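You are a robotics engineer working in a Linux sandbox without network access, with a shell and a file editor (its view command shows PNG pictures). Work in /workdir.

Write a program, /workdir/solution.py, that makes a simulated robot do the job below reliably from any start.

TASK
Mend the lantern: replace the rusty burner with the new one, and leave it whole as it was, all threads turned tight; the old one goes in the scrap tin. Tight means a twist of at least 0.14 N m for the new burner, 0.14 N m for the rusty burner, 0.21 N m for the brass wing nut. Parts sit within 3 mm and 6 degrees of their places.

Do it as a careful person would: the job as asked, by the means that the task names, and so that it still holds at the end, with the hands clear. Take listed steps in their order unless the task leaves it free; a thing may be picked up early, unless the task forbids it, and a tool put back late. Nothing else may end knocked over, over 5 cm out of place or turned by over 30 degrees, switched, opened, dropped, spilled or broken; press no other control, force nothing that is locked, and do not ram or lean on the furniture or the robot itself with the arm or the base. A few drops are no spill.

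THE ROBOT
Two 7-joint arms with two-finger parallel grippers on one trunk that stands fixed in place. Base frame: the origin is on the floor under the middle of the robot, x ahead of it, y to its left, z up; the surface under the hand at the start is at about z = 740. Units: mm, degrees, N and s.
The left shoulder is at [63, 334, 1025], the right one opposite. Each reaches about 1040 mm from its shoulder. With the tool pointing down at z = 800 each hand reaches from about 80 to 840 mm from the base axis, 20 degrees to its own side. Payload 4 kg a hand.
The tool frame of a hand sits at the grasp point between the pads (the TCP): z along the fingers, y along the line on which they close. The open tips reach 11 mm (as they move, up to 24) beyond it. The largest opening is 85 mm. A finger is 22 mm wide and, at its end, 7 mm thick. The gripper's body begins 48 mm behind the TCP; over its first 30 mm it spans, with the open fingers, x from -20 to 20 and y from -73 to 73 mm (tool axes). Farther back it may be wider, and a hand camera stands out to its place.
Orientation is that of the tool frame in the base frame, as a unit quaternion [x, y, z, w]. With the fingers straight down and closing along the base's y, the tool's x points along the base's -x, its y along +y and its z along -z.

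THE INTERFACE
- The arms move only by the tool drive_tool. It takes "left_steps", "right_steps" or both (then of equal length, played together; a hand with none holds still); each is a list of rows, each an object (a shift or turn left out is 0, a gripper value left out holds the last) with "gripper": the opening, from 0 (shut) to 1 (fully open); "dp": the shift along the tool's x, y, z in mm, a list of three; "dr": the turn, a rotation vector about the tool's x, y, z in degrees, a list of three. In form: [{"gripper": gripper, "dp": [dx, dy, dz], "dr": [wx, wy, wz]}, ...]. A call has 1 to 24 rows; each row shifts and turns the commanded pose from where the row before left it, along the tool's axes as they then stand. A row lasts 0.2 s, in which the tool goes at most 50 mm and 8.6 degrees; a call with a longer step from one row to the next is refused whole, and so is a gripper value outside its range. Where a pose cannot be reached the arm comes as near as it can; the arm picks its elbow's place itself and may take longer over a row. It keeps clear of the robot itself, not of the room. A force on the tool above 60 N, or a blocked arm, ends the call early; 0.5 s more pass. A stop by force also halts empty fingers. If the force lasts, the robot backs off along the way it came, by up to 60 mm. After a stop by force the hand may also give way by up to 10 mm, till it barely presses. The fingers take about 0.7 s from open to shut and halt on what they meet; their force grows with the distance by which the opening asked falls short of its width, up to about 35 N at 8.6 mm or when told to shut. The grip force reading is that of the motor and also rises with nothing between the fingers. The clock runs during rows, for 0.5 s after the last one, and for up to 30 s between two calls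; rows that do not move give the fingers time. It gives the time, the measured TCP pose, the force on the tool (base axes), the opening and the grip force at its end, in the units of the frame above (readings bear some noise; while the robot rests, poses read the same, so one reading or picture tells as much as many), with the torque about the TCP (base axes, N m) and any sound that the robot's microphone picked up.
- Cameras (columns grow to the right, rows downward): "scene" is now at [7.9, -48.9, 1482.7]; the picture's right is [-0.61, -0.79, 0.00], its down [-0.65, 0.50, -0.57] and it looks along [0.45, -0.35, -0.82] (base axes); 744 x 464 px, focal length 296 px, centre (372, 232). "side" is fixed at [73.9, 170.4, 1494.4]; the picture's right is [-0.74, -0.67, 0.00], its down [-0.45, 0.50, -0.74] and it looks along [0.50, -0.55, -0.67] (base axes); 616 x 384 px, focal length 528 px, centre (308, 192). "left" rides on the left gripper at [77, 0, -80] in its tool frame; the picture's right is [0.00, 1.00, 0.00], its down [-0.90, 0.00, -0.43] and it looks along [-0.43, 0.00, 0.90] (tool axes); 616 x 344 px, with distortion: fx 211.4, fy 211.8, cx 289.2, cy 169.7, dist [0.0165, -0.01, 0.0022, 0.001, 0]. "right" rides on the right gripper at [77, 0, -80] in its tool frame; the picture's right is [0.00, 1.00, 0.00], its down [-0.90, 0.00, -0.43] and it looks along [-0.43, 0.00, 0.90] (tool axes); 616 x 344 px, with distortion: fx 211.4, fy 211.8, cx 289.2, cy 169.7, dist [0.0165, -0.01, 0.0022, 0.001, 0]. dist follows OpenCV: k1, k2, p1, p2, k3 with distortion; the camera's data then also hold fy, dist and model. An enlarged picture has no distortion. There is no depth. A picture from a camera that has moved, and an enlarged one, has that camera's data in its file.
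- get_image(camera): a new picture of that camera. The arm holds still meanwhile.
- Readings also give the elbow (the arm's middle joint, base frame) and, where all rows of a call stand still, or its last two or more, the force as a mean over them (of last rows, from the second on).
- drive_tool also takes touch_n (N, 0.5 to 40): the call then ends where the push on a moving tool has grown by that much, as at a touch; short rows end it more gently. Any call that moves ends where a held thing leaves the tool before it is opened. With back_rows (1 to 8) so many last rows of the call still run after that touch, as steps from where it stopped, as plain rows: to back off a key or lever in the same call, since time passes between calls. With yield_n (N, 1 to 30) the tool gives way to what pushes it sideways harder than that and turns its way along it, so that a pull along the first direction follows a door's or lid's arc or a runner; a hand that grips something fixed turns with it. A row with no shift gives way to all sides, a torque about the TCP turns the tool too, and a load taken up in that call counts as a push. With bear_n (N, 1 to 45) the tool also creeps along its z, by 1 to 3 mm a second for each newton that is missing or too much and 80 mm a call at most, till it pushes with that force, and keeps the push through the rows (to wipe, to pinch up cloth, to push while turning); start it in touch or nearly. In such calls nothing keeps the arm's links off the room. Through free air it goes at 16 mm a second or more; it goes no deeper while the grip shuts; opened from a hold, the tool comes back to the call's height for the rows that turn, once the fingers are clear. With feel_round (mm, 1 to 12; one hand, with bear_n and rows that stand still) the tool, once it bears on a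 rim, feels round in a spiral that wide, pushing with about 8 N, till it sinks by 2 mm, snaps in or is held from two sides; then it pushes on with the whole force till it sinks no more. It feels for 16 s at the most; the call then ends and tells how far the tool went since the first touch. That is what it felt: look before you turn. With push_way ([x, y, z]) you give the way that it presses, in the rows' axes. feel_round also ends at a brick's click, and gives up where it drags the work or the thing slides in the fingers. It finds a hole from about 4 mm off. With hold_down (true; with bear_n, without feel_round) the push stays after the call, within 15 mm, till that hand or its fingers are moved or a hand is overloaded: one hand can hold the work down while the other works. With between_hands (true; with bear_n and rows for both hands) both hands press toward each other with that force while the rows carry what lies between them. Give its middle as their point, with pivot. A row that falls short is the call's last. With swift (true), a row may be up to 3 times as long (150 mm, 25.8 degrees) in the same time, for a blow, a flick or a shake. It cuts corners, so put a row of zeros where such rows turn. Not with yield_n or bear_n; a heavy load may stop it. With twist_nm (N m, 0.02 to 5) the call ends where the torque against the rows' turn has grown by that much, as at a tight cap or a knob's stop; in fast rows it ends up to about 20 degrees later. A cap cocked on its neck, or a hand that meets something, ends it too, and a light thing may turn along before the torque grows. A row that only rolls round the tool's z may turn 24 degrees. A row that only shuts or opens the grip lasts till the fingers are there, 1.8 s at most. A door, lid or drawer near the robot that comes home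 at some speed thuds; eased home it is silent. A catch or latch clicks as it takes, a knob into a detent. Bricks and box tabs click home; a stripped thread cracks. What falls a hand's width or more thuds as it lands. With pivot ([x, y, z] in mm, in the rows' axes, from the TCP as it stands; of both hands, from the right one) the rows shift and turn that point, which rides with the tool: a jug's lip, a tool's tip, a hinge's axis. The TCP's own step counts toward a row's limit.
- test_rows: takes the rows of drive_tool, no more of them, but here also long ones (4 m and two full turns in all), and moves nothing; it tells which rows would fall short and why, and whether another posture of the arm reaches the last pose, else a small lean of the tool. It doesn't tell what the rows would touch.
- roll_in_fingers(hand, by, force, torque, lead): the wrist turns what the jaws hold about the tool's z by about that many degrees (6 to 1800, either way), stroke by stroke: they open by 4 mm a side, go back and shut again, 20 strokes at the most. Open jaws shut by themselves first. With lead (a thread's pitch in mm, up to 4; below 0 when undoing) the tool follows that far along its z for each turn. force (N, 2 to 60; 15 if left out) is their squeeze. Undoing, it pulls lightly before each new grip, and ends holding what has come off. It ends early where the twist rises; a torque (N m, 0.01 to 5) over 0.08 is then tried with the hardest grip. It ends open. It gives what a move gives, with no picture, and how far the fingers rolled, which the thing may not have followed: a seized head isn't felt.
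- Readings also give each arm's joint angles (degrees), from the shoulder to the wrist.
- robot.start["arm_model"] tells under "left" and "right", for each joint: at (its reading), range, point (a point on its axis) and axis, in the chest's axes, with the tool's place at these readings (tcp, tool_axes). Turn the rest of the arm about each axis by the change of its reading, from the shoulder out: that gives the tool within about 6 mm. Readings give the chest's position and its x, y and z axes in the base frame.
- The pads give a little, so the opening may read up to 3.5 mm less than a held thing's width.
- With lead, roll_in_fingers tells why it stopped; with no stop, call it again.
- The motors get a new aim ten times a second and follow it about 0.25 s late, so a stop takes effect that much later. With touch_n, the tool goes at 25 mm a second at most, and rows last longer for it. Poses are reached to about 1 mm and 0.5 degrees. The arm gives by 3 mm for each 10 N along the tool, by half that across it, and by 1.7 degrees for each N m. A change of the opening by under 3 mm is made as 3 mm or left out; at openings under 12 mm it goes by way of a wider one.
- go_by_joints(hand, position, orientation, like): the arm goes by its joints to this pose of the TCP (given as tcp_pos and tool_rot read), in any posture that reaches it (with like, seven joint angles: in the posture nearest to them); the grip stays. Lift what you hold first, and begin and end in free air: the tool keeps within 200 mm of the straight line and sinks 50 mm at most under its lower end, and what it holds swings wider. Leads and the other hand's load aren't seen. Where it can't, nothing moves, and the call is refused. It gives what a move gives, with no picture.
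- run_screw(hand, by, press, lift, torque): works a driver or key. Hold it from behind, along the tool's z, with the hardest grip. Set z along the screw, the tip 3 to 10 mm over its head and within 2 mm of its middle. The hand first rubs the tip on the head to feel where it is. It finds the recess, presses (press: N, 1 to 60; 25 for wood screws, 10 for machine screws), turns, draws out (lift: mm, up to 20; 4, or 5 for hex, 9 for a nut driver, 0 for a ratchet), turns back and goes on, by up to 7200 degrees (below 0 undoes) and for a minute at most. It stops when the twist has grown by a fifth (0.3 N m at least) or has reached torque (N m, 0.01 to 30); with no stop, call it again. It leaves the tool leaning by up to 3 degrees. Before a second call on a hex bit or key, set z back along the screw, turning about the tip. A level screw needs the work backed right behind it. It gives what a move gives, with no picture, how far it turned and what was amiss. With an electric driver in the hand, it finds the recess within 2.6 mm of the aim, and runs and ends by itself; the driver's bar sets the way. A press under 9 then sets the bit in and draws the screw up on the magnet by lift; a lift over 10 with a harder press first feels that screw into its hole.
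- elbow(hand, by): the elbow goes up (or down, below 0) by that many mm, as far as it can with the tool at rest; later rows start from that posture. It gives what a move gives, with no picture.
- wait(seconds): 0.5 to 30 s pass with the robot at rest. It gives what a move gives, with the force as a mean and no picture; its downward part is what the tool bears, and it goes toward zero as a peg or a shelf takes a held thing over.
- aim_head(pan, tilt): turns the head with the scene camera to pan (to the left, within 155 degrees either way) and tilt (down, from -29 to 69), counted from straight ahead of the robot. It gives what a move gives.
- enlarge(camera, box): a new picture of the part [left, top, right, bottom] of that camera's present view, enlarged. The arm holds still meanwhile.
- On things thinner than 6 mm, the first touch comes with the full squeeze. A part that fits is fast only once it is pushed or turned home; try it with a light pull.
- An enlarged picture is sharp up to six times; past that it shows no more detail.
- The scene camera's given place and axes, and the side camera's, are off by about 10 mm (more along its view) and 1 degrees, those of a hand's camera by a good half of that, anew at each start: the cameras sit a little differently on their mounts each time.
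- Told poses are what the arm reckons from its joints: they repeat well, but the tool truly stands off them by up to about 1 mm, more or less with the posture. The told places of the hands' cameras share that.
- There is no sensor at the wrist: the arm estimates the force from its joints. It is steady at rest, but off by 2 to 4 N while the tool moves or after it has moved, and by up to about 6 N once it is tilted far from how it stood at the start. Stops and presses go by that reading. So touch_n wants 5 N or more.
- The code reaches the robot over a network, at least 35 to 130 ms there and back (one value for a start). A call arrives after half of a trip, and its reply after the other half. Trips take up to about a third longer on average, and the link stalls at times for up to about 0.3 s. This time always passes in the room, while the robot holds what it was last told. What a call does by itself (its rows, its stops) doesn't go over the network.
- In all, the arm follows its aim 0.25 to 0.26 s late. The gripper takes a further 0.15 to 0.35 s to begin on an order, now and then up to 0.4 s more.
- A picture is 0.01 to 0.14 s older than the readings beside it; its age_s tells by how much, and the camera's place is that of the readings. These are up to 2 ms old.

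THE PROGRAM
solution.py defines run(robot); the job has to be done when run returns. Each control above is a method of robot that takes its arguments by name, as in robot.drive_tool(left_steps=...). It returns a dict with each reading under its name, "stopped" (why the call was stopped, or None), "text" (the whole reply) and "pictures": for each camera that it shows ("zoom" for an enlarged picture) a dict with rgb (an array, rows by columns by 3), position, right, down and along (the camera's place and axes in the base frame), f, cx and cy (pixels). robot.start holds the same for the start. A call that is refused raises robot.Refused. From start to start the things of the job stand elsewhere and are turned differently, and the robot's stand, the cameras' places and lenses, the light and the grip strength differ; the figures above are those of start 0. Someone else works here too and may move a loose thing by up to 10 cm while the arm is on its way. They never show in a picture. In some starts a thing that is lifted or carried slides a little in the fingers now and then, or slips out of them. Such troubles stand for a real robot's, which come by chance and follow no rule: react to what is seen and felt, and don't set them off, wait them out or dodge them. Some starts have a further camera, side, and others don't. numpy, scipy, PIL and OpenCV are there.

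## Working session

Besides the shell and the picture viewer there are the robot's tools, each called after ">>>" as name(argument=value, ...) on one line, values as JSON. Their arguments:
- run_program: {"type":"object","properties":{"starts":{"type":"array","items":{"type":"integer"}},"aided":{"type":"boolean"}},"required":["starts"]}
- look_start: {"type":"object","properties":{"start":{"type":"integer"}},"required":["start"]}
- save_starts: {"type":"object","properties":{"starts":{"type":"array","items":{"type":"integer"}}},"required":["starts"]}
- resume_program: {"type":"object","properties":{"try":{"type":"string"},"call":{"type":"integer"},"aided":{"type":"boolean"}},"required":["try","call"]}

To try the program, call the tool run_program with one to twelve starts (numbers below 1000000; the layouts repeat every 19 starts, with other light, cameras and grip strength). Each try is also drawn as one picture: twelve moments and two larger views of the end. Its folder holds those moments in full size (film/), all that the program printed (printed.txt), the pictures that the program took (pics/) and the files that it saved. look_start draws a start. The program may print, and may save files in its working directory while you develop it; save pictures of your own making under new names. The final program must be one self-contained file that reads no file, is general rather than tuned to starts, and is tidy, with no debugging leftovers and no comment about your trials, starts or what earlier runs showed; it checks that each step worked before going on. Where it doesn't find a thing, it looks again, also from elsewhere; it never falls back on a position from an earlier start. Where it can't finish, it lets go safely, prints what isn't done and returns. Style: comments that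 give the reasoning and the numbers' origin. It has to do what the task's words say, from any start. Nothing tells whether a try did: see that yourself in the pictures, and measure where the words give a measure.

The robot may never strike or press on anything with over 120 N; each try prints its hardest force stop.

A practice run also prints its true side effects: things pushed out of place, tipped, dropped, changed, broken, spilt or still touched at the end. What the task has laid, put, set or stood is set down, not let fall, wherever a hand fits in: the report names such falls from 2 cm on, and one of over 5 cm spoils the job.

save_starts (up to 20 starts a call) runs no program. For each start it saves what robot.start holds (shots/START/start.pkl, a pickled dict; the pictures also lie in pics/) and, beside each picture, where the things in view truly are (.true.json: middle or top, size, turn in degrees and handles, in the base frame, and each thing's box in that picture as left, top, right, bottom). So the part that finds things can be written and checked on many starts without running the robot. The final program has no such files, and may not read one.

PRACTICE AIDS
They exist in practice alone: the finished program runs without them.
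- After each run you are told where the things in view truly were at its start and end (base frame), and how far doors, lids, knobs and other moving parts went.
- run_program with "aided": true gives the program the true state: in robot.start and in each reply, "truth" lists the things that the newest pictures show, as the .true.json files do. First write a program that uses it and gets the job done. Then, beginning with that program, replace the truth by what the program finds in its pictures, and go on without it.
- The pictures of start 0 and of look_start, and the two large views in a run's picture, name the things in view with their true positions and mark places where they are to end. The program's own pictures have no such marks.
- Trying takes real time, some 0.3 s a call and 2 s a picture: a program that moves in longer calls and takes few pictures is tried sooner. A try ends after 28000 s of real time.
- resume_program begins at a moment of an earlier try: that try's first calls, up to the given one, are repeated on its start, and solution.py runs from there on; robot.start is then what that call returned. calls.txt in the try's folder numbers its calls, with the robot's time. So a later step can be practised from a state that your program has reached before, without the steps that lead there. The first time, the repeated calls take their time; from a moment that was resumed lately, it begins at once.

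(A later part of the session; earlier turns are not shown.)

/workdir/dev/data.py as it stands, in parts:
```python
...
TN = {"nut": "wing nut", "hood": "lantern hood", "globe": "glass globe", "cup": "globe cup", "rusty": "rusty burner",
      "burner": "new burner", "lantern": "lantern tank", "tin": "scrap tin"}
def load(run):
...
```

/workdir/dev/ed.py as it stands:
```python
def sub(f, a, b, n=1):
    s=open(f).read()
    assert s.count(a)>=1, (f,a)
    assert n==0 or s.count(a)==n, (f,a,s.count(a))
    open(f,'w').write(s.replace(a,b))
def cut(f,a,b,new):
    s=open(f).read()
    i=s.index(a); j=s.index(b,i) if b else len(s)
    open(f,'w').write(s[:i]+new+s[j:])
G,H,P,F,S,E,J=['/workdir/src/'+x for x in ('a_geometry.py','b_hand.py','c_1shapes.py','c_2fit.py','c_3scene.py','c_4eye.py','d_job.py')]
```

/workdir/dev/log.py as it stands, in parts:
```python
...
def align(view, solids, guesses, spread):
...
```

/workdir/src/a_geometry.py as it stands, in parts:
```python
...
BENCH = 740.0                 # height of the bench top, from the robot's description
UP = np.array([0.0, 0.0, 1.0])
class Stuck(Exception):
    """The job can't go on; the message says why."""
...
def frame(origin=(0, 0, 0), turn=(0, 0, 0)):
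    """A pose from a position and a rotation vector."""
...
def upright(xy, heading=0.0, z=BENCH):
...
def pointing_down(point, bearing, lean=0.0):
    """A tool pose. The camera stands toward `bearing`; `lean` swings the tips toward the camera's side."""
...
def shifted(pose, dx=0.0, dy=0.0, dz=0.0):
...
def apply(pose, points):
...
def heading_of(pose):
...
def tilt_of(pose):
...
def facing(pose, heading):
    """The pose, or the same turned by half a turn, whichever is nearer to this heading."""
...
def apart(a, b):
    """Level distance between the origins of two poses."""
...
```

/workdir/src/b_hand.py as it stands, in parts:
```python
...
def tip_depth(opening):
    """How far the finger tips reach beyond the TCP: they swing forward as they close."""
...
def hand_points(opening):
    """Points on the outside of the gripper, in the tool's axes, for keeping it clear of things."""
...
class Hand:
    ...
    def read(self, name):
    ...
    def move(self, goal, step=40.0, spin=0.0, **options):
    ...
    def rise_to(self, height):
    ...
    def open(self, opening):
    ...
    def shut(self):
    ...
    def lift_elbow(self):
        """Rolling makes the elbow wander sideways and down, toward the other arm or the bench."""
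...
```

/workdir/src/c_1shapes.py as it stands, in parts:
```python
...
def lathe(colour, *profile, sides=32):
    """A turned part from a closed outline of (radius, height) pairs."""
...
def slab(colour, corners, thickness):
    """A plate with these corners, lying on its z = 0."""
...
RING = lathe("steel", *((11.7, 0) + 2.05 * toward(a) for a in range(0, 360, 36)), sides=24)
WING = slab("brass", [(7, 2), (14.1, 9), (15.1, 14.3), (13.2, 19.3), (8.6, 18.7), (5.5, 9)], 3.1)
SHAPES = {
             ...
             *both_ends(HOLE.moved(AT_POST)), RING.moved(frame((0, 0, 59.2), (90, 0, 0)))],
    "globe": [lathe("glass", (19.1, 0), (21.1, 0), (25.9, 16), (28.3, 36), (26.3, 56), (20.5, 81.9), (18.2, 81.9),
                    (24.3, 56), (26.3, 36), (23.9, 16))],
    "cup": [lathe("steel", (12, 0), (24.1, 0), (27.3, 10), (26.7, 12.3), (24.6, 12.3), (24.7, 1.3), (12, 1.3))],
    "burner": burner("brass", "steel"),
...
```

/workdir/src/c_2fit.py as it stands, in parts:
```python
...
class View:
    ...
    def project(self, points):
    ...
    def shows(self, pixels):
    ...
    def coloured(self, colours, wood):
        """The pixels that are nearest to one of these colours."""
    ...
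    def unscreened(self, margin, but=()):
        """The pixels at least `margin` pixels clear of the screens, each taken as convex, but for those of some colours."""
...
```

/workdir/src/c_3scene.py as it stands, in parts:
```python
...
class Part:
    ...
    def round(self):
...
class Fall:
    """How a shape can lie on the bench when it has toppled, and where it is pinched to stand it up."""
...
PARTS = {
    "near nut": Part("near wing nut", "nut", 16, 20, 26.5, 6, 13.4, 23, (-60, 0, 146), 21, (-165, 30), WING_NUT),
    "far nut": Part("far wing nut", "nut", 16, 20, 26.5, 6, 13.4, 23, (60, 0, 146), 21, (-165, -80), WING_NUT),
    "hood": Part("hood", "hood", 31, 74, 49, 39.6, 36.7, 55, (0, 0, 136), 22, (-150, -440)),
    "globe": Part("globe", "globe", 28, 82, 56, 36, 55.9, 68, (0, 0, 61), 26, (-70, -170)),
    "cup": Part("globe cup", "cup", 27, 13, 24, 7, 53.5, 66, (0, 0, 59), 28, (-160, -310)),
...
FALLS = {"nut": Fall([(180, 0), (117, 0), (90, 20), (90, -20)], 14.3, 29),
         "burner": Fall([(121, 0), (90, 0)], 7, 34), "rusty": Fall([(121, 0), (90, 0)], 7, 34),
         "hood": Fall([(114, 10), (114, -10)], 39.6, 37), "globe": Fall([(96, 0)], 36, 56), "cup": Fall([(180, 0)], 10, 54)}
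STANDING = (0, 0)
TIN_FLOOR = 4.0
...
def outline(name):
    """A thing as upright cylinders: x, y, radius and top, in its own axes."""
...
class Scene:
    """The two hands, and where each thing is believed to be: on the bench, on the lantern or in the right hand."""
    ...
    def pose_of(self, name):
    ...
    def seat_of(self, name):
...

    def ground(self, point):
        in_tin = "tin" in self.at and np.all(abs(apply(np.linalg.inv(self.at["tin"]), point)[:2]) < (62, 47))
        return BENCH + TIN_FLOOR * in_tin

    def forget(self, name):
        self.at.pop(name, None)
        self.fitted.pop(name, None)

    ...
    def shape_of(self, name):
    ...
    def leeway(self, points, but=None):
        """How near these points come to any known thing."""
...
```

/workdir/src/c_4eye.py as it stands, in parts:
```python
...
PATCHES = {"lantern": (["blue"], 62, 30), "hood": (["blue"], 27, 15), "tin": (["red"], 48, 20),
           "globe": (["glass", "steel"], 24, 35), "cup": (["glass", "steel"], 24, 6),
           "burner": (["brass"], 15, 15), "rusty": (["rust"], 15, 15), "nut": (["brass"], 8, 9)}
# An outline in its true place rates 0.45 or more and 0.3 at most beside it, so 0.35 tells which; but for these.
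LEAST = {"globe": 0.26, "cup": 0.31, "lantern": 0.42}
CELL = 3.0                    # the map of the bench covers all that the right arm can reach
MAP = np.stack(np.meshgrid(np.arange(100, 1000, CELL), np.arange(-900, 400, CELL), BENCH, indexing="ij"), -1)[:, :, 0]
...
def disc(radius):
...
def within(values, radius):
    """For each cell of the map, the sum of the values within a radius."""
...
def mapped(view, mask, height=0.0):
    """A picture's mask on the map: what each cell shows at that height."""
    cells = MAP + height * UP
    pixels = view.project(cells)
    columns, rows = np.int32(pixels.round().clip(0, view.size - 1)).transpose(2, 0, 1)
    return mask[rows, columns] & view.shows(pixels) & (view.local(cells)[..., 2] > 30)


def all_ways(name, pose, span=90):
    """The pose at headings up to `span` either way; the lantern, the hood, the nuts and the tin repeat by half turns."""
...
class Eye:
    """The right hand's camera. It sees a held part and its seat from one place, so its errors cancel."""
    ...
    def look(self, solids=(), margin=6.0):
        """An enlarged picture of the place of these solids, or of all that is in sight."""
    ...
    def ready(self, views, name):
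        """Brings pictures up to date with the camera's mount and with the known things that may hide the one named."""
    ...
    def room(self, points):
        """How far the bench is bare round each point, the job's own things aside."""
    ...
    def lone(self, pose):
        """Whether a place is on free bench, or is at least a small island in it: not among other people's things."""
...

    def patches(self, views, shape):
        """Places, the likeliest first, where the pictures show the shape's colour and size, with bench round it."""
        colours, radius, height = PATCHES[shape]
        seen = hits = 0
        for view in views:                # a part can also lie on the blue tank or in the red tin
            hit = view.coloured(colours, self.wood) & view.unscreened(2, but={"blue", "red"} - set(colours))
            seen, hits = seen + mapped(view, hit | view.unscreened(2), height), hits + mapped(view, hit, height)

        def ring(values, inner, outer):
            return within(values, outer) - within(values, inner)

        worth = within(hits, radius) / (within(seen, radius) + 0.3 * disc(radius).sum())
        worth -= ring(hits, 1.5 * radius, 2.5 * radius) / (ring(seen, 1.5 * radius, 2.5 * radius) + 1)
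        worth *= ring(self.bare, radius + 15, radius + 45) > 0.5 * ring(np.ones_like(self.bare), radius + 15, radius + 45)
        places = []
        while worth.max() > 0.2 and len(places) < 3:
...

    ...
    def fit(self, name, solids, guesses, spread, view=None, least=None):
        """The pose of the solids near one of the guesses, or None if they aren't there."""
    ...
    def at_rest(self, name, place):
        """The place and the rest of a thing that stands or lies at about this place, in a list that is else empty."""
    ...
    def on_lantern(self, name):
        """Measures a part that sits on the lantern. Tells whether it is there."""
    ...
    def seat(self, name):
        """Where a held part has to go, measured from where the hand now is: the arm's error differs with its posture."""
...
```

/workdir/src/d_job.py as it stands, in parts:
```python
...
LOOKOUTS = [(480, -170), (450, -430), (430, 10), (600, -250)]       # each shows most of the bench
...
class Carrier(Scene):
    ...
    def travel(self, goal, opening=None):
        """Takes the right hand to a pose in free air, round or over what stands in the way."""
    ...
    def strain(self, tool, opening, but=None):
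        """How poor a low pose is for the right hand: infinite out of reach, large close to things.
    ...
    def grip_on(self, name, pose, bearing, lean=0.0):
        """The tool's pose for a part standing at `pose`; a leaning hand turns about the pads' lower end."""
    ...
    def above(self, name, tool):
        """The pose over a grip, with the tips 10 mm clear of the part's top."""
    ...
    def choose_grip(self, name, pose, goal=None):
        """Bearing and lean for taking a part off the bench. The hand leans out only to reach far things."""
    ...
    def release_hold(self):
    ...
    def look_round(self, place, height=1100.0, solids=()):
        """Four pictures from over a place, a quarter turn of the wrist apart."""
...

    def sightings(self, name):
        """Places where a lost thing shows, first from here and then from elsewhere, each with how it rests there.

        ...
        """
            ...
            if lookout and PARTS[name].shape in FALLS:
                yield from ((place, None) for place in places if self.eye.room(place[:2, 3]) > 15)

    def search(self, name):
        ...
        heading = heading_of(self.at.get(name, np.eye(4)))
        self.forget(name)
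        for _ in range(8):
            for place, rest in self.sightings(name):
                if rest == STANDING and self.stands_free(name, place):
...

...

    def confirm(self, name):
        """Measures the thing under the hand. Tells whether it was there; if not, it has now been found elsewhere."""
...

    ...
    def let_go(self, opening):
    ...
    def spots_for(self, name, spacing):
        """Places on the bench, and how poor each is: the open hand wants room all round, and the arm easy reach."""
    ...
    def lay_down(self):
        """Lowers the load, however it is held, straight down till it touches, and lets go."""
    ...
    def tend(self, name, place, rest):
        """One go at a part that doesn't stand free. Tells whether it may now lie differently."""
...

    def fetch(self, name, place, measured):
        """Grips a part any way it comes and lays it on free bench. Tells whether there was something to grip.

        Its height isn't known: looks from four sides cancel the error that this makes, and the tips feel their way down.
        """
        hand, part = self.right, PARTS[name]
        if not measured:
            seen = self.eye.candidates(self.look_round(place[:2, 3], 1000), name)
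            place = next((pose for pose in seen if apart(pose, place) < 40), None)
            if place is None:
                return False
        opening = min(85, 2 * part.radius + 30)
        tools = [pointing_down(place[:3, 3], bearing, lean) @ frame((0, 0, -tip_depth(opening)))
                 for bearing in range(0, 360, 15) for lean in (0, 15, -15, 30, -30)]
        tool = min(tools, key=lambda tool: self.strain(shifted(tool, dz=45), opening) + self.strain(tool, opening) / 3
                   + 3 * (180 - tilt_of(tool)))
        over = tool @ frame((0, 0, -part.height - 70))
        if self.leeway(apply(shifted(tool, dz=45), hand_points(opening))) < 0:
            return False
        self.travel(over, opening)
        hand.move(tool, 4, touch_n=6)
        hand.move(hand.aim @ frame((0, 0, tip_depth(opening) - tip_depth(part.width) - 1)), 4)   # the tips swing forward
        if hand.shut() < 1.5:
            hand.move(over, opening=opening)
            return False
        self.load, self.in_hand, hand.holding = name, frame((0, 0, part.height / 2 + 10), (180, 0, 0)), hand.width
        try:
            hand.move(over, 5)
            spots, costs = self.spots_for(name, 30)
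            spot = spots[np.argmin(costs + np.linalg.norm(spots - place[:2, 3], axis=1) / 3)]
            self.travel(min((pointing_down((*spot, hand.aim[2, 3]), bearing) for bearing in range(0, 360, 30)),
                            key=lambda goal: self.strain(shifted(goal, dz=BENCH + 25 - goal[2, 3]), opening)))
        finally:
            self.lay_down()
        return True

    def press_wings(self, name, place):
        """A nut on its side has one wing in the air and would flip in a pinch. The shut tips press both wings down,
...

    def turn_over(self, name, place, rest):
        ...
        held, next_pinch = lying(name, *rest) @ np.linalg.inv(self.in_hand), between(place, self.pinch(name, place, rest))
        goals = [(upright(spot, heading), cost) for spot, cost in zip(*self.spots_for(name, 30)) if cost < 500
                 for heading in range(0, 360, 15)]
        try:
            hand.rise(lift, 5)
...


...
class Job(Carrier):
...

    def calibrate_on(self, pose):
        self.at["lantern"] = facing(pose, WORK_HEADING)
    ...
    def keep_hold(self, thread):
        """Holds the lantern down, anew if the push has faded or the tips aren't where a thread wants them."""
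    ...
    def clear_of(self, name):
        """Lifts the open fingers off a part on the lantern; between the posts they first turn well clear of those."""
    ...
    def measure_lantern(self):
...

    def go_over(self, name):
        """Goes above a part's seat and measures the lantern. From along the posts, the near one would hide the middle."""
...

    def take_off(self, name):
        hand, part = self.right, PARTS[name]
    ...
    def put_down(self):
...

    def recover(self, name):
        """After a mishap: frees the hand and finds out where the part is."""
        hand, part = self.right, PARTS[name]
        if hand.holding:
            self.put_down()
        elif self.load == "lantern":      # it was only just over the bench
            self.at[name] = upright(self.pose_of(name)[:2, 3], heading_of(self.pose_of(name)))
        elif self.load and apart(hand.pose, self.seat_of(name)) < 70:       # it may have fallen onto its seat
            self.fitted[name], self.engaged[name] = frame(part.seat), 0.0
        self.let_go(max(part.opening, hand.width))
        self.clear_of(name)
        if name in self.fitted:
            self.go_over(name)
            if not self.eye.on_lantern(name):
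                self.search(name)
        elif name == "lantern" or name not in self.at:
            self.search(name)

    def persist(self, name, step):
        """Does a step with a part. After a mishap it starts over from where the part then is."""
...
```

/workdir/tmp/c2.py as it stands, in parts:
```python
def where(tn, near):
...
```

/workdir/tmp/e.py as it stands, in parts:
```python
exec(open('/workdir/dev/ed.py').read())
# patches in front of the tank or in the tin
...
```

```bash
cd /workdir; cp -r src src_old5; cat > tmp/e1.py <<'E'
exec(open('/workdir/dev/ed.py').read())
cut(P,'    "globe": [lathe("glass"','    "cup": [lathe','''    "globe": [lathe("glass", *GLOBE, *((r - 0.05, z) for r, z in GLOBE[::-1]))],       # its inner wall doesn't show
''')
sub(P,'WING = slab(','''GLOBE = [(23, 0), (23, 10), (28, 29), (28, 46), (20.4, 68), (20.4, 81.9)]
WING = slab(''')
sub(S,'Fall([(96, 0)], 36, 56)','Fall([(90, 0)], 36, 56)')
sub(E,'LEAST = {"globe": 0.26,','LEAST = {"globe": 0.29,')
cut(S,'    def ground(self, point):','    def forget','''    def in_tin(self, points, margin=0.0):
        local = apply(np.linalg.inv(self.at["tin"]), points)
        return np.all(abs(local[..., :2]) < np.add((62, 47), margin), axis=-1)

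    def floors(self, points):
        """How far over these points of the bench a fallen part may rest: in the tin, on the tank, on the hood's strap."""
        low = TIN_FLOOR * self.in_tin(points) if "tin" in self.at else np.zeros(points.shape[:-1])
        if "lantern" not in self.at:
            return [low]
        radius = np.linalg.norm(points - self.at["lantern"][:3, 3], axis=-1)
        low = low + np.interp(radius, [20, 50, 68, 72], [41, 37, 24, 0])
        return [low, np.where(radius < 80, 146, low)] if "globe" in self.fitted else [low]

''')
sub(E,'''    cells = MAP + height * UP
''','''    cells = MAP + np.multiply.outer(height, UP)
''')
cut(E,'    def patches(self','    def calibrate','''    def likeness(self, views, shape, floor):
        """A map of how much the pictures show of the shape's colour and size on this floor, with bench round it."""
        colours, radius, height = PATCHES[shape]
        seen = hits = 0
        for view in views:                # a part can also lie on the blue lantern or in the red tin
            hit = view.coloured(colours, self.wood) & view.unscreened(2, but={"blue", "red"} - set(colours))
            seen = seen + mapped(view, hit | view.unscreened(2), floor + height)
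            hits = hits + mapped(view, hit, floor + height)

        def ring(values, inner, outer):
            return within(values, outer) - within(values, inner)

        worth = within(hits, radius) / (within(seen, radius) + 0.3 * disc(radius).sum())
        worth -= ring(hits, 1.5 * radius, 2.5 * radius) / (ring(seen, 1.5 * radius, 2.5 * radius) + 1)
        return worth * (2 * ring(self.bare, radius + 15, radius + 45) > ring(np.ones_like(self.bare), radius + 15, radius + 45))

    def candidates(self, views, name):
        """Rough poses at which a thing may stand, the likeliest first. From afar only large things show an outline."""
        shape, floors = PARTS[name].shape, self.scene.floors(MAP)
        worth = np.array([self.likeness(self.ready(views, name), shape, floor) for floor in floors])
        for _ in range(3):
            best = np.unravel_index(worth.argmax(), worth.shape)
            if worth[best] < 0.2:
                return
            place = MAP[best[1:]]
            worth[:, np.linalg.norm(MAP - place, axis=2) < 2 * PATCHES[shape][1] + 20] = 0
            pose = upright(place, z=BENCH + floors[best[0]][best[1:]])
            if name in ("lantern", "tin"):
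                fits = [align(view, self.scene.shape_of(name), all_ways(name, upright(place)), (12, 12, 0, 0, 0, 3))
                        for view in views if view.shows(view.project(place))]
                pose = max(fits, key=lambda fit: fit[1], default=[pose])[0]
            yield pose

''')
E
python tmp/e1.py; cat > tmp/p1.py <<'E'
exec(open('/workdir/dev/data.py').read())
import time
class H: pass
def state(d):
    s=Scene.__new__(Scene)
    s.at,s.fitted,s.load,s.in_hand,s.hold=dict(d['at']),dict(d['fitted']),d['load'],d['in_hand'],d['hold']
    s.left,s.right=H(),H()
    for h,n in ((s.left,'left'),(s.right,'right')):
        h.pose=frame(d['last'][n+'_tcp_pos'],Rotation.from_quat(d['last'][n+'_tool_rot']).as_rotvec(degrees=True)); h.width=d['last'][n+'_width']
    e=Eye.__new__(Eye); e.scene=s; e.mount=d['mount']
    for k in ('wood','bare','clear'): setattr(e,k,d['more']['eye.'+k])
    return s,e
def groups(run,a,b):
    sh=[d for d in load('runs/'+run) if a<=d['call']<=b]
    i=0
    while i<len(sh):
        d=sh[i]
        if d['where'].endswith('look_round'): yield sh[i:i+4]; i+=4
        else:
            if d['where'].endswith('sightings'): yield [d]
            i+=1
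if __name__=='__main__':
  for run,a,b,name in (('050_start55',150,215,'far nut'),('050_start56',321,420,'rusty'),('050_start54',170,215,'hood'),('050_start53',180,225,'globe'),('050_start52',406,470,'globe')):
    for g in groups(run,a,b):
        s,e=state(g[-1]); s.forget(name)
        if 'lantern' not in s.at: s.at['lantern']=upright((542,-143),-15)
        t0=time.time()
        c=list(e.candidates([view(d,e.mount) for d in g],name))
        tr=[t['centre'] for d in g for t in d['truth'] or [] if TN[PARTS[name].shape] in t['name'] and 'centre' in t]
        print(run,g[0]['call'],len(g),g[0]['where'][-22:],[p[:3,3].round().astype(int).tolist() for p in c],[bool(e.lone(p)) for p in c],'true',tr[-2:] if 'nut' in name else tr[-1:],'%.1fs'%(time.time()-t0))
E
python tmp/p1.py
```

```text
050_start55 154 1 cover/search/sightings [[520, -174, 778], [586, -174, 886]] [True, True] true [[370.0, -110.0, 750.0], [591.0, -165.0, 896.0]] 0.3s
050_start55 166 4 h/sightings/look_round [[592, -165, 886], [607, -132, 765], [664, -141, 740]] [True, True, True] true [[370.0, -110.0, 750.0], [591.0, -165.0, 896.0]] 0.8s
050_start55 180 4 tend/fetch/look_round [[592, -162, 886], [610, -129, 755]] [True, True] true [[370.0, -110.0, 750.0], [591.0, -165.0, 896.0]] 0.9s
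050_start55 199 1 cover/search/sightings [] [] true [[370.0, -110.0, 750.0], [591.0, -165.0, 896.0]] 0.3s
050_start55 201 4 h/sightings/look_round [[592, -165, 886], [607, -132, 765]] [True, True] true [[370.0, -110.0, 750.0], [591.0, -165.0, 896.0]] 0.8s
050_start55 215 1 tend/fetch/look_round [[592, -168, 886]] [True] true [[370.0, -110.0, 750.0], [591.0, -165.0, 896.0]] 0.3s
050_start56 329 1 cover/search/sightings [[553, -177, 779]] [True] true [[553.0, -179.0, 798.0]] 0.2s
050_start56 341 4 h/sightings/look_round [[550, -174, 780], [583, -390, 744], [676, -399, 740]] [True, True, True] true [[553.0, -179.0, 798.0]] 0.5s
050_start56 361 4 tend/fetch/look_round [[553, -180, 779], [586, -456, 744], [583, -396, 744]] [True, True, True] true [[553.0, -179.0, 798.0]] 0.6s
050_start56 379 4 tend/fetch/look_round [[553, -177, 779], [589, -510, 744], [670, -396, 744]] [True, True, True] true [[553.0, -179.0, 798.0]] 0.6s
050_start56 391 4 tend/fetch/look_round [[553, -183, 778], [670, -423, 744], [583, -429, 744]] [True, True, True] true [[553.0, -179.0, 798.0]] 0.6s
050_start56 415 1 cover/search/sightings [[556, -180, 779], [541, -375, 740], [592, -321, 740]] [True, True, True] true [[553.0, -179.0, 798.0]] 0.2s
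050_start54 176 1 ntern/search/sightings [[439, -189, 740], [535, -159, 886], [544, -234, 740]] [True, True, True] true [[523.0, -182.0, 904.0]] 0.4s
050_start54 180 4 h/sightings/look_round [[532, -165, 886], [772, -492, 740], [616, -189, 740]] [True, False, True] true [[523.0, -182.0, 904.0]] 0.9s
050_start54 194 4 h/sightings/look_round [[595, -81, 740]] [True] true [[523.0, -182.0, 904.0]] 0.9s
050_start54 208 3 h/sightings/look_round [[532, -153, 886], [532, -246, 740], [568, -345, 744]] [True, True, True] true [[523.0, -182.0, 904.0]] 0.8s
050_start53 184 1 cover/search/sightings [[553, -312, 740], [259, -417, 740], [262, -96, 740]] [True, True, True] true [[555.0, -319.0, 768.0]] 0.2s
050_start53 200 4 h/sightings/look_round [[550, -309, 740], [550, 210, 740], [625, 210, 740]] [True, False, False] true [[555.0, -319.0, 768.0]] 0.6s
050_start53 214 4 tend/fetch/look_round [[553, -312, 740], [775, -318, 740], [772, -606, 740]] [True, False, False] true [[555.0, -319.0, 768.0]] 0.6s
050_start52 410 1 cover/search/sightings [[466, -300, 740], [583, 282, 740], [421, -39, 740]] [True, True, True] true [[462.0, -305.0, 768.0]] 0.2s
050_start52 430 4 h/sightings/look_round [[466, -297, 740], [784, 399, 740], [577, 303, 740]] [True, False, False] true [[462.0, -305.0, 768.0]] 0.6s
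050_start52 445 4 tend/fetch/look_round [[466, -300, 740], [574, 270, 740], [685, -570, 740]] [True, True, True] true [[462.0, -305.0, 768.0]] 0.5s
050_start52 463 3 h/sightings/look_round [[478, -303, 740], [685, -648, 740], [499, 282, 740]] [True, True, True] true [[478.0, -307.0, 768.0]] 0.4s
```

```bash
cd /workdir; cat > tmp/e2.py <<'E'
exec(open('/workdir/dev/ed.py').read())
cut(J,'    def sightings(self','    def confirm','''    def sightings(self, name, last, radius):
        """Places near the last one where a lost thing shows, first from here and then from elsewhere.

        With each comes how it rests there: None for a patch of its colour in no known pose, which may lean on something.
        """
        hand, small = self.right, PARTS[name].shape in FALLS
        hand.rise_to(BENCH + 200)
        self.travel(pointing_down(hand.aim[:3, 3], heading_of(hand.aim)), 85)
        for lookout in (None, *LOOKOUTS):
            views = [self.eye.look()] if lookout is None else self.look_round(lookout)
            if lookout and small:         # if the tin has been moved, its rust would pass for a burner
                self.at["tin"] = next(self.eye.candidates(views, "tin"), self.at["tin"])
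            places = [place for place in self.eye.candidates(views, name)
                      if apart(place, last) < radius and (self.eye.lone(place) or not small)]
            for place in places:
                with contextlib.suppress(Trouble):    # a patch that can't be reached is passed over
                    if place[2, 3] <= BENCH + TIN_FLOOR:
                        self.travel(self.viewpoint(name, place))
                        yield from self.eye.at_rest(name, place)
            self.release_hold()           # the left hand may hide it, and is in the way of what follows
            if lookout and small:
                yield from ((place, None) for place in places[:1]
                            if self.eye.room(place) > 15 and not self.in_tin(place[:3, 3], 15))

    def viewpoint(self, name, place):
        """Over a place, with the open hand and what it looks at clear of all that is known."""
        over = shifted(self.above(name, self.grip_on(name, place, *self.choose_grip(name, place))), dz=20)
        while self.leeway(apply(over, np.vstack([hand_points(85), (0, 0, 20 + PARTS[name].height)]))) < 8:
            over = shifted(over, dz=10)
        return over

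    def search(self, name, radius=300.0):
        """Finds a thing that isn't where it was believed to be, and sees to it that it stands free."""
        last = self.at.get(name, self.right.pose)
        self.forget(name)
        for _ in range(8):
            for place, rest in self.sightings(name, last, radius):
                if rest == STANDING and self.stands_free(name, place):
                    self.at[name] = facing(place, heading_of(last))
                    return
                if self.tend(name, place, rest):
                    last = self.right.pose
                    break
            else:
                raise Stuck(f"the {PARTS[name].label} is not to be found")
        raise Stuck(f"the {PARTS[name].label} can't be stood up")

    def stands_free(self, name, pose):
        if name in ("lantern", "tin"):
            return True
        grip = self.grip_on(name, pose, *self.choose_grip(name, pose))
        return self.leeway(apply(grip, hand_points(PARTS[name].opening + 8))) > 3

''')
sub(J,"self.eye.room(place) > 15","self.eye.room(place[:2, 3]) > 15")
cut(J,'    def fetch(self','    def press_wings','''    def fetch(self, name, place, measured):
        """Grips a part any way it comes and lays it on free bench. Tells whether there was something to grip."""
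        hand, part = self.right, PARTS[name]
        if not measured:                  # looks from four sides cancel the error that its unknown height makes
            seen = self.eye.candidates(self.look_round(place[:2, 3], 1000), name)
            place = next((pose for pose in seen if apart(pose, place) < 40), None)
            if place is None:
                return False
        opening = min(85, 2 * part.radius + 24)

        def way_in(bearing, lean):
            tool = pointing_down(place[:3, 3], bearing, lean)
            return [tool @ frame((0, 0, -tip_depth(opening) - back)) for back in (140, 100, 70, 40, 15, 0)]

        def cost(way):                    # the fingers should meet nothing else as they shut
            return sum(self.strain(tool, opening) for tool in way) + self.strain(way[-2], 10) + 12 * (180 - tilt_of(way[0]))

        over, *_, tool = min((way_in(bearing, lean) for bearing in range(0, 360, 15) for lean in (0, 15, -15, 30, -30)), key=cost)
        self.travel(over, opening)
        hand.move(tool, 4, touch_n=6)
        hand.move(hand.aim @ frame((0, 0, tip_depth(opening) - tip_depth(part.width) - 1)), 4)   # the tips swing forward
        if hand.shut() < 6:               # no part is that thin, but a stud or the tin's wall is
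            hand.open(opening)
            hand.move(over, 15)
            return False
        self.load, self.in_hand, hand.holding = name, frame((0, 0, part.height / 2 + 10), (180, 0, 0)), hand.width
        try:
            hand.move(over, 8)
            spots, costs = self.spots_for(name, 30)
            spot = spots[np.argmin(costs + np.linalg.norm(spots - place[:2, 3], axis=1) / 3)]
            self.travel(min((pointing_down((*spot, BENCH + part.height + 45), bearing) for bearing in range(0, 360, 30)),
                            key=lambda goal: self.strain(shifted(goal, dz=-part.height), opening)))
        finally:
            self.lay_down()
        return True

''')
sub(J,'''        goals = [(upright(spot, heading), cost) for spot, cost in zip(*self.spots_for(name, 30)) if cost < 500
                 for heading in range(0, 360, 15)]
''','''        spots, costs = self.spots_for(name, 30)
        goals = [(upright(spot, heading), cost) for spot, cost in zip(spots, costs) if cost < costs.min() + 500
                 for heading in range(0, 360, 15)]
''')
sub(J,'''                self.forget(name)
                self.search(name)
        self.eye.map_bench''','''                self.forget(name)
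                self.search(name, math.inf)
        self.eye.map_bench''')
cut(J,'    def go_over(self','    def take_off','''    def hover(self, name):
        """Goes above a part's seat. From along the posts' line, the near post would hide the middle."""
        part = PARTS[name]
        self.right.lift_elbow()
        self.travel(self.above(name, self.grip_on(name, self.seat_of(name), self.posts - 32 * part.round)), part.opening)

    def go_over(self, name):
        self.hover(name)
        self.measure_lantern()
        self.keep_hold(PARTS[name].thread)

''')
cut(J,'    def recover(self','    def persist','''    def recover(self, name):
        """After a mishap: frees the hand and finds out where the part is."""
        hand, seated = self.right, name in self.fitted
        if hand.holding:
            self.put_down()
        elif self.load == "lantern":      # it was only just over the bench
            self.at[name] = upright(self.pose_of(name)[:2, 3], heading_of(self.pose_of(name)))
        elif self.load:                   # it may have fallen onto its seat
            seated, self.engaged[name] = apart(hand.pose, self.seat_of(name)) < 70, 0.0
        self.let_go(max(PARTS[name].opening, hand.width))
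        self.clear_of(name)
        if seated:
            self.hover(name)
            if not self.eye.on_lantern(name):
                self.search(name)
        elif name == "lantern" or name not in self.at:
            self.search(name)

''')
E
python tmp/e2.py; grep -n "W=\|WEIGHT" dev/log.py | head; INJ=0.001 W="{'near':40,'nut':0.3}" python dev/mk.py real
```

```text
52:        near = 'lantern' in job.at and WEIGHT.get('from', 6) < apart(p, job.at['lantern']) < 130
53:        odds.append(INJECT * WEIGHT.get(PARTS[job.load].shape, 1) * (WEIGHT.get('near', 1) if near else 1) * (_drops.count(job.load) < 2))
```

>>> run_program(starts=[50,52,53,54,55,56], aided=true)

```text
start 50: the program ran to its end; ended at 1566 s after 816 calls; force stops 0; side effects: none; picture: runs/051_start50/film.png
truly, at the start (base frame, mm): lantern tank middle [494.0, -187.0, 820.0], turned -93.0 degrees; globe cup middle [494.0, -187.0, 805.0], turned -93.0 degrees; glass globe middle [494.0, -187.0, 842.0], turned -93.0 degrees; lantern hood middle [494.0, -187.0, 913.0], turned -93.0 degrees; new burner middle [751.0, 56.0, 759.0], turned 134.0 degrees; brass wing nut middle [498.0, -127.0, 896.0], turned -93.0 degrees; brass wing nut middle [491.0, -247.0, 896.0], turned -93.0 degrees; rusty burner middle [494.0, -187.0, 802.0], turned -93.0 degrees; scrap tin top [575.0, -400.0, 744.0], turned -90.0 degrees; scrap tin middle [575.0, -400.0, 757.0], turned -90.0 degrees; fork bracket middle [510.0, 342.0, 802.0], turned -90.0 degrees
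truly, at the end (base frame, mm): lantern tank middle [539.0, -148.0, 820.0], turned -16.0 degrees; globe cup middle [382.0, -450.0, 746.0], turned 15.0 degrees; glass globe middle [461.0, -290.0, 781.0], turned 14.0 degrees; lantern hood middle [391.0, -580.0, 777.0], turned 165.0 degrees; new burner middle [455.0, -286.0, 837.0], turned 99.0 degrees; brass wing nut middle [370.0, -108.0, 750.0], turned -44.0 degrees; brass wing nut middle [360.0, -330.0, 750.0], turned 22.0 degrees; rusty burner middle [575.0, -399.0, 763.0], turned 153.0 degrees; scrap tin top [575.0, -400.0, 744.0], turned -90.0 degrees; fork bracket middle [510.0, 342.0, 802.0], turned -90.0 degrees; scrap tin middle [575.0, -400.0, 757.0], turned -90.0 degrees; fork bracket middle [585.0, 342.0, 802.0], turned -90.0 degrees
! 38 the part slipped out of the fingers
DROP 181 hood park/set_down/travel/_drop 525 -188 959
! 181 the part slipped out of the fingers
DROP 458 new refit/put_on/travel/_drop 506 -266 871
! 458 the part slipped out of the fingers
! 814 the new burner can't be stood up
Stopped: the new burner can't be stood up. Not done: fit the new burner; fit the globe cup; fit the globe; fit the hood; fit the near wing nut; fit the far wing nut; put the lantern back.

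start 52: the program ran to its end; ended at 1135 s after 574 calls; force stops 0; side effects: none; picture: runs/051_start52/film.png
truly, at the start (base frame, mm): lantern tank middle [612.0, -139.0, 820.0], turned -47.0 degrees; globe cup middle [612.0, -139.0, 805.0], turned -47.0 degrees; glass globe middle [612.0, -139.0, 842.0], turned -47.0 degrees; lantern hood middle [612.0, -139.0, 913.0], turned -47.0 degrees; new burner middle [497.0, 25.0, 759.0], turned -131.0 degrees; brass wing nut middle [570.0, -95.0, 896.0], turned -47.0 degrees; brass wing nut middle [653.0, -182.0, 896.0], turned -47.0 degrees; rusty burner middle [612.0, -139.0, 802.0], turned -47.0 degrees; scrap tin top [575.0, -400.0, 744.0], turned -90.0 degrees; scrap tin middle [575.0, -400.0, 757.0], turned -90.0 degrees; lantern leaflet middle [791.0, -476.0, 873.0], turned -92.0 degrees
truly, at the end (base frame, mm): lantern tank middle [543.0, -145.0, 820.0], turned -17.0 degrees; globe cup middle [544.0, -145.0, 805.0], turned -6.0 degrees; glass globe middle [544.0, -144.0, 842.0], turned -109.0 degrees; lantern hood middle [543.0, -144.0, 913.0], turned -17.0 degrees; new burner middle [543.0, -145.0, 802.0], turned 104.0 degrees; brass wing nut middle [486.0, -128.0, 896.0], turned 102.0 degrees; brass wing nut middle [611.0, -664.0, 750.0], turned -20.0 degrees; rusty burner middle [576.0, -399.0, 763.0], turned 154.0 degrees; scrap tin top [575.0, -400.0, 744.0], turned -90.0 degrees; fork bracket middle [510.0, 342.0, 802.0], turned -90.0 degrees; fork bracket middle [585.0, 342.0, 802.0], turned -90.0 degrees; scrap tin middle [575.0, -400.0, 757.0], turned -90.0 degrees; lantern leaflet middle [791.0, -476.0, 873.0], turned -92.0 degrees
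DROP 161 hood park/set_down/travel/_drop 512 -244 892
! 161 the part slipped out of the fingers
DROP 339 globe refit/put_on/travel/_drop 496 -226 857
! 339 the part slipped out of the fingers
DROP 358 globe refit/put_on/travel/_drop 508 -203 899
! 358 the part slipped out of the fingers
! 573 the far wing nut is not to be found
Stopped: the far wing nut is not to be found. Not done: fit the far wing nut; put the lantern back.

start 53: the program ran to its end; ended at 1331 s after 644 calls; force stops 0; side effects: none; picture: runs/051_start53/film.png
truly, at the start (base frame, mm): lantern tank middle [546.0, -243.0, 820.0], turned -14.0 degrees; globe cup middle [546.0, -243.0, 805.0], turned -14.0 degrees; glass globe middle [546.0, -243.0, 842.0], turned -14.0 degrees; lantern hood middle [546.0, -243.0, 913.0], turned -14.0 degrees; new burner middle [585.0, -15.0, 759.0], turned 102.0 degrees; brass wing nut middle [488.0, -227.0, 896.0], turned -14.0 degrees; brass wing nut middle [604.0, -258.0, 896.0], turned -14.0 degrees; rusty burner middle [546.0, -243.0, 802.0], turned -14.0 degrees; scrap tin top [625.0, -500.0, 744.0], turned -90.0 degrees; fork bracket middle [560.0, 242.0, 802.0], turned -90.0 degrees; fork bracket middle [635.0, 242.0, 802.0], turned -90.0 degrees
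truly, at the end (base frame, mm): lantern tank middle [548.0, -243.0, 820.0], turned -14.0 degrees; globe cup middle [548.0, -244.0, 805.0], turned -5.0 degrees; glass globe middle [547.0, -243.0, 842.0], turned -14.0 degrees; lantern hood middle [547.0, -242.0, 913.0], turned 166.0 degrees; new burner middle [548.0, -243.0, 802.0], turned -21.0 degrees; brass wing nut middle [490.0, -228.0, 896.0], turned 85.0 degrees; brass wing nut middle [606.0, -258.0, 896.0], turned 65.0 degrees; rusty burner middle [625.0, -500.0, 763.0], turned -29.0 degrees; scrap tin top [625.0, -500.0, 744.0], turned -90.0 degrees; fork bracket middle [560.0, 242.0, 802.0], turned -90.0 degrees; fork bracket middle [635.0, 242.0, 802.0], turned -90.0 degrees; scrap tin middle [625.0, -500.0, 757.0], turned -90.0 degrees; lantern leaflet middle [869.0, -502.0, 873.0], turned -89.0 degrees
! 154 the part has slid a long way in the fingers
DROP 186 hood park/set_down/travel/_drop 521 -214 952
! 186 the part slipped out of the fingers
! 197 the part slipped out of the fingers
DROP 295 rusty scrap/travel/_drop 564 -237 829
! 295 the part slipped out of the fingers
! 564 the part slipped out of the fingers
The lantern is whole again with the new burner in it, and the rusty one is in the scrap tin.

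start 54: the program ran to its end; ended at 933 s after 506 calls; force stops 0; side effects: none; picture: runs/051_start54/film.png
truly, at the start (base frame, mm): lantern tank middle [643.0, -142.0, 820.0], turned -117.0 degrees; globe cup middle [643.0, -142.0, 805.0], turned -117.0 degrees; glass globe middle [643.0, -142.0, 842.0], turned -117.0 degrees; lantern hood middle [643.0, -142.0, 913.0], turned -117.0 degrees; new burner middle [457.0, -117.0, 759.0], turned -104.0 degrees; brass wing nut middle [671.0, -89.0, 896.0], turned -117.0 degrees; brass wing nut middle [616.0, -196.0, 896.0], turned -117.0 degrees; rusty burner middle [643.0, -142.0, 802.0], turned -117.0 degrees; scrap tin top [575.0, -400.0, 744.0], turned -90.0 degrees
truly, at the end (base frame, mm): lantern tank middle [538.0, -144.0, 820.0], turned 162.0 degrees; globe cup middle [463.0, -290.0, 828.0], turned -137.0 degrees; glass globe middle [456.0, -294.0, 781.0], turned -166.0 degrees; lantern hood middle [390.0, -580.0, 777.0], turned 165.0 degrees; new burner middle [538.0, -144.0, 802.0], turned -3.0 degrees; brass wing nut middle [370.0, -221.0, 750.0], turned 164.0 degrees; brass wing nut middle [369.0, -111.0, 750.0], turned 135.0 degrees; rusty burner middle [575.0, -400.0, 763.0], turned -25.0 degrees; scrap tin top [575.0, -400.0, 744.0], turned -90.0 degrees; fork bracket middle [510.0, 342.0, 802.0], turned -90.0 degrees; fork bracket middle [585.0, 342.0, 802.0], turned -90.0 degrees; scrap tin middle [575.0, -400.0, 757.0], turned -90.0 degrees
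DROP 162 hood park/set_down/travel/_drop 533 -161 963
! 162 the part slipped out of the fingers
DROP 212 cup park/set_down/travel/_drop 482 -252 869
! 212 the part slipped out of the fingers
DROP 295 new refit/put_on/travel/_drop 521 -215 871
! 295 the part slipped out of the fingers
! 312 the new burner is held askew
DROP 335 new refit/put_on/travel/_drop 515 -236 873
! 335 the part slipped out of the fingers
! 352 the new burner is held askew
DROP 414 cup refit/put_on/travel/_drop 483 -253 866
! 414 the part slipped out of the fingers
! 504 the globe cup is not to be found
Stopped: the globe cup is not to be found. Not done: fit the globe cup; fit the globe; fit the hood; fit the near wing nut; fit the far wing nut; put the lantern back.

start 55: the program ran to its end; ended at 1606 s after 783 calls; force stops 0; side effects: none; picture: runs/051_start55/film.png
truly, at the start (base frame, mm): lantern tank middle [671.0, -79.0, 820.0], turned -93.0 degrees; globe cup middle [671.0, -79.0, 805.0], turned -93.0 degrees; glass globe middle [671.0, -79.0, 842.0], turned -93.0 degrees; lantern hood middle [671.0, -79.0, 913.0], turned -93.0 degrees; new burner middle [427.0, -110.0, 759.0], turned -85.0 degrees; brass wing nut middle [673.0, -19.0, 896.0], turned -93.0 degrees; brass wing nut middle [668.0, -139.0, 896.0], turned -93.0 degrees; rusty burner middle [671.0, -79.0, 802.0], turned -93.0 degrees; scrap tin top [575.0, -400.0, 744.0], turned -90.0 degrees; scrap tin middle [575.0, -400.0, 757.0], turned -90.0 degrees; fork bracket middle [510.0, 342.0, 802.0], turned -90.0 degrees
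truly, at the end (base frame, mm): lantern tank middle [672.0, -78.0, 820.0], turned -92.0 degrees; globe cup middle [671.0, -79.0, 805.0], turned -91.0 degrees; glass globe middle [672.0, -79.0, 842.0], turned 161.0 degrees; lantern hood middle [671.0, -79.0, 913.0], turned -92.0 degrees; new burner middle [672.0, -78.0, 802.0], turned 69.0 degrees; brass wing nut middle [674.0, -18.0, 896.0], turned 23.0 degrees; brass wing nut middle [670.0, -138.0, 896.0], turned 170.0 degrees; rusty burner middle [575.0, -400.0, 763.0], turned 153.0 degrees; scrap tin top [575.0, -400.0, 744.0], turned -90.0 degrees; fork bracket middle [510.0, 342.0, 802.0], turned -90.0 degrees; fork bracket middle [585.0, 342.0, 802.0], turned -90.0 degrees; scrap tin middle [575.0, -400.0, 757.0], turned -90.0 degrees
DROP 146 far nut park/set_down/travel/_drop 581 -180 947
! 146 the part slipped out of the fingers
DROP 234 hood park/set_down/travel/_drop 511 -234 947
! 234 the part slipped out of the fingers
DROP 316 globe park/set_down/travel/_drop 500 -217 878
! 316 the part slipped out of the fingers
DROP 565 hood refit/put_on/travel/_drop 456 -222 868
! 565 the part slipped out of the fingers
! 598 the hood has shifted in the fingers
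DROP 705 far nut refit/put_on/_drop 601 -163 919
! 705 the part slipped out of the fingers
The lantern is whole again with the new burner in it, and the rusty one is in the scrap tin.

start 56: the program ran to its end; ended at 1281 s after 641 calls; force stops 0; side effects: none; picture: runs/051_start56/film.png
truly, at the start (base frame, mm): lantern tank middle [650.0, -243.0, 820.0], turned -102.0 degrees; globe cup middle [650.0, -243.0, 805.0], turned -102.0 degrees; glass globe middle [650.0, -243.0, 842.0], turned -102.0 degrees; lantern hood middle [650.0, -243.0, 913.0], turned -102.0 degrees; new burner middle [652.0, -47.0, 759.0], turned 108.0 degrees; brass wing nut middle [663.0, -184.0, 896.0], turned -102.0 degrees; brass wing nut middle [638.0, -301.0, 896.0], turned -102.0 degrees; rusty burner middle [650.0, -243.0, 802.0], turned -102.0 degrees; scrap tin top [625.0, -450.0, 744.0], turned -90.0 degrees; scrap tin middle [625.0, -450.0, 757.0], turned -90.0 degrees
truly, at the end (base frame, mm): lantern tank middle [651.0, -243.0, 820.0], turned -102.0 degrees; globe cup middle [651.0, -244.0, 805.0], turned -89.0 degrees; glass globe middle [651.0, -244.0, 842.0], turned 138.0 degrees; lantern hood middle [651.0, -243.0, 913.0], turned -102.0 degrees; new burner middle [651.0, -243.0, 802.0], turned -101.0 degrees; brass wing nut middle [663.0, -184.0, 896.0], turned -175.0 degrees; brass wing nut middle [638.0, -302.0, 896.0], turned 14.0 degrees; rusty burner middle [625.0, -449.0, 763.0], turned 154.0 degrees; scrap tin top [625.0, -450.0, 744.0], turned -90.0 degrees; fork bracket middle [560.0, 292.0, 802.0], turned -90.0 degrees; scrap tin middle [625.0, -450.0, 757.0], turned -90.0 degrees; lantern leaflet middle [927.0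, -402.0, 873.0], turned -88.0 degrees; fork bracket middle [635.0, 292.0, 802.0], turned -90.0 degrees
DROP 101 near nut park/set_down/travel/_drop 419 -117 864
! 101 the part slipped out of the fingers
DROP 328 new refit/put_on/travel/_drop 415 -320 870
! 328 the part slipped out of the fingers
DROP 387 cup refit/put_on/travel/_drop 453 -230 816
! 387 the part slipped out of the fingers
DROP 425 globe refit/put_on/travel/_drop 530 -188 898
! 425 the part slipped out of the fingers
The lantern is whole again with the new burner in it, and the rusty one is in the scrap tin.
```

```bash
cd /workdir; grep -o "^[0-9]* t[0-9]* [^ ]*\|nut [0-9-]* [0-9-]* 7[0-9]* y[0-9-]* t[0-9]*" runs/051_start52/log.txt | grep nut | uniq | tail -12; python dev/sum.py 051_start52 336 400 'shut|open|travel$' | cut -c1-150 | head -60
```

```text
nut 369 -109 766 y-47 t0
nut 370 -109 756 y-45 t0
nut 370 -109 750 y-45 t0
nut 370 -109 750 y-46 t0
nut 370 -220 767 y-19 t0
nut 369 -219 755 y-16 t0
nut 370 -219 750 y-16 t0
nut 370 -109 750 y-46 t0
nut 370 -109 767 y-46 t0
336 pick_up/close_on/shut 461 -289 796 b-15 w55.5 |globe 461 -289 781 y22 t0 
339 refit/put_on/travel 496 -226 857 b-29 w0.0 |globe 475 -262 781 y17 t0 
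   # TROUBLE refit/put_on/travel: ('the part slipped out of the fingers',)
340 recover/let_go/open 496 -226 857 b-29 w67.7 |globe 475 -262 781 y17 t0 
343 search/sightings/travel 496 -227 940 b-29 w85.1 |tank 542 -143 820 y-16 t0 
345 search/sightings/travel 472 -264 868 b-15 w85.1 |globe 475 -262 781 y17 t0 
   fit at_rest 0.40 0.20 @ 474.6 -262.8 err -0.4 -0.8 h-17.0 (t0 z740)
348 go_over/hover/travel 543 -143 910 b-48 w68.5 |tank 542 -143 820 y-16 t0 
   fit on_bench 0.60 @ 542.4 -142.9 err 0.4 0.1 h0.3 (t0 z740)
351 pick_up/travel 475 -262 848 b-15 w76.2 |globe 475 -262 781 y17 t0 
   fit on_bench 0.43 @ 474.4 -262.5 err -0.6 -0.5 h-17.0 (t0 z740)
355 pick_up/close_on/shut 475 -263 796 b-15 w55.9 |globe 475 -262 781 y17 t0 
358 refit/put_on/travel 508 -203 899 b-31 w0.0 |tank 542 -143 820 y-16 t0 
   # TROUBLE refit/put_on/travel: ('the part slipped out of the fingers',)
359 recover/let_go/open 509 -202 899 b-31 w68.1 |tank 542 -143 820 y-16 t0 
362 recover/hover/travel 542 -142 909 b-48 w68.1 |tank 542 -143 820 y-16 t0 
   fit on_lantern 0.21 @ 542.4 -144.4 err 160.4 53.6 h-18.7 (t90 z727)
365 search/sightings/travel 542 -143 940 b-48 w85.1 |tank 542 -143 820 y-16 t0 
367 search/sightings/travel 388 -195 868 b-15 w85.1 |globe 382 -198 767 y-177 t90 
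   fit at_rest 0.14 0.36 @ 382.6 -197.8 err 0.6 0.2 h0.3 (t90 z727)
369 tend/turn_over/travel 383 -203 850 b-87 w72.2 |globe 382 -198 767 y-177 t90 
   fit turn_over 0.43 @ 382.1 -198.0 err 0.1 -0.0 h0.6 (t90 z727)
372 tend/turn_over/shut 383 -203 774 b-86 w55.5 |globe 383 -197 769 y-176 t90 
374 tend/turn_over/travel 604 -632 813 b-30 w55.5 |globe 600 -630 808 y-120 t91 
376 lay_down/let_go/open 605 -632 773 b-30 w71.0 |globe 603 -630 767 y-119 t90 
378 search/sightings/travel 604 -632 940 b-30 w85.1 |globe 603 -630 767 y-119 t90 
380 search/sightings/travel 609 -633 868 b-15 w85.1 |globe 603 -630 767 y-119 t90 
   fit at_rest 0.14 0.36 @ 602.3 -630.6 err -0.7 -0.6 h-0.4 (t90 z727)
382 tend/turn_over/travel 606 -631 850 b-20 w72.5 |globe 603 -630 767 y-119 t90 
384 tend/turn_over/travel 602 -629 850 b-24 w72.5 |globe 603 -630 767 y-119 t90 
386 tend/turn_over/travel 597 -627 850 b-30 w72.5 |globe 603 -630 767 y-119 t90 
   fit turn_over 0.39 @ 602.3 -630.6 err -0.7 -0.6 h-0.5 (t90 z727)
390 tend/turn_over/shut 597 -628 774 b-30 w54.0 |globe 602 -630 767 y-119 t90 
392 tend/turn_over/travel 584 -614 812 b-30 w54.0 |globe 587 -615 804 y-98 t68 
394 tend/turn_over/travel 571 -600 811 b-30 w54.0 |globe 571 -600 803 y-84 t45 
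396 tend/turn_over/travel 558 -587 810 b-30 w54.0 |globe 555 -585 803 y-77 t22 
398 tend/turn_over/travel 546 -573 824 b-30 w54.0 |globe 540 -569 819 y-75 t0 
```

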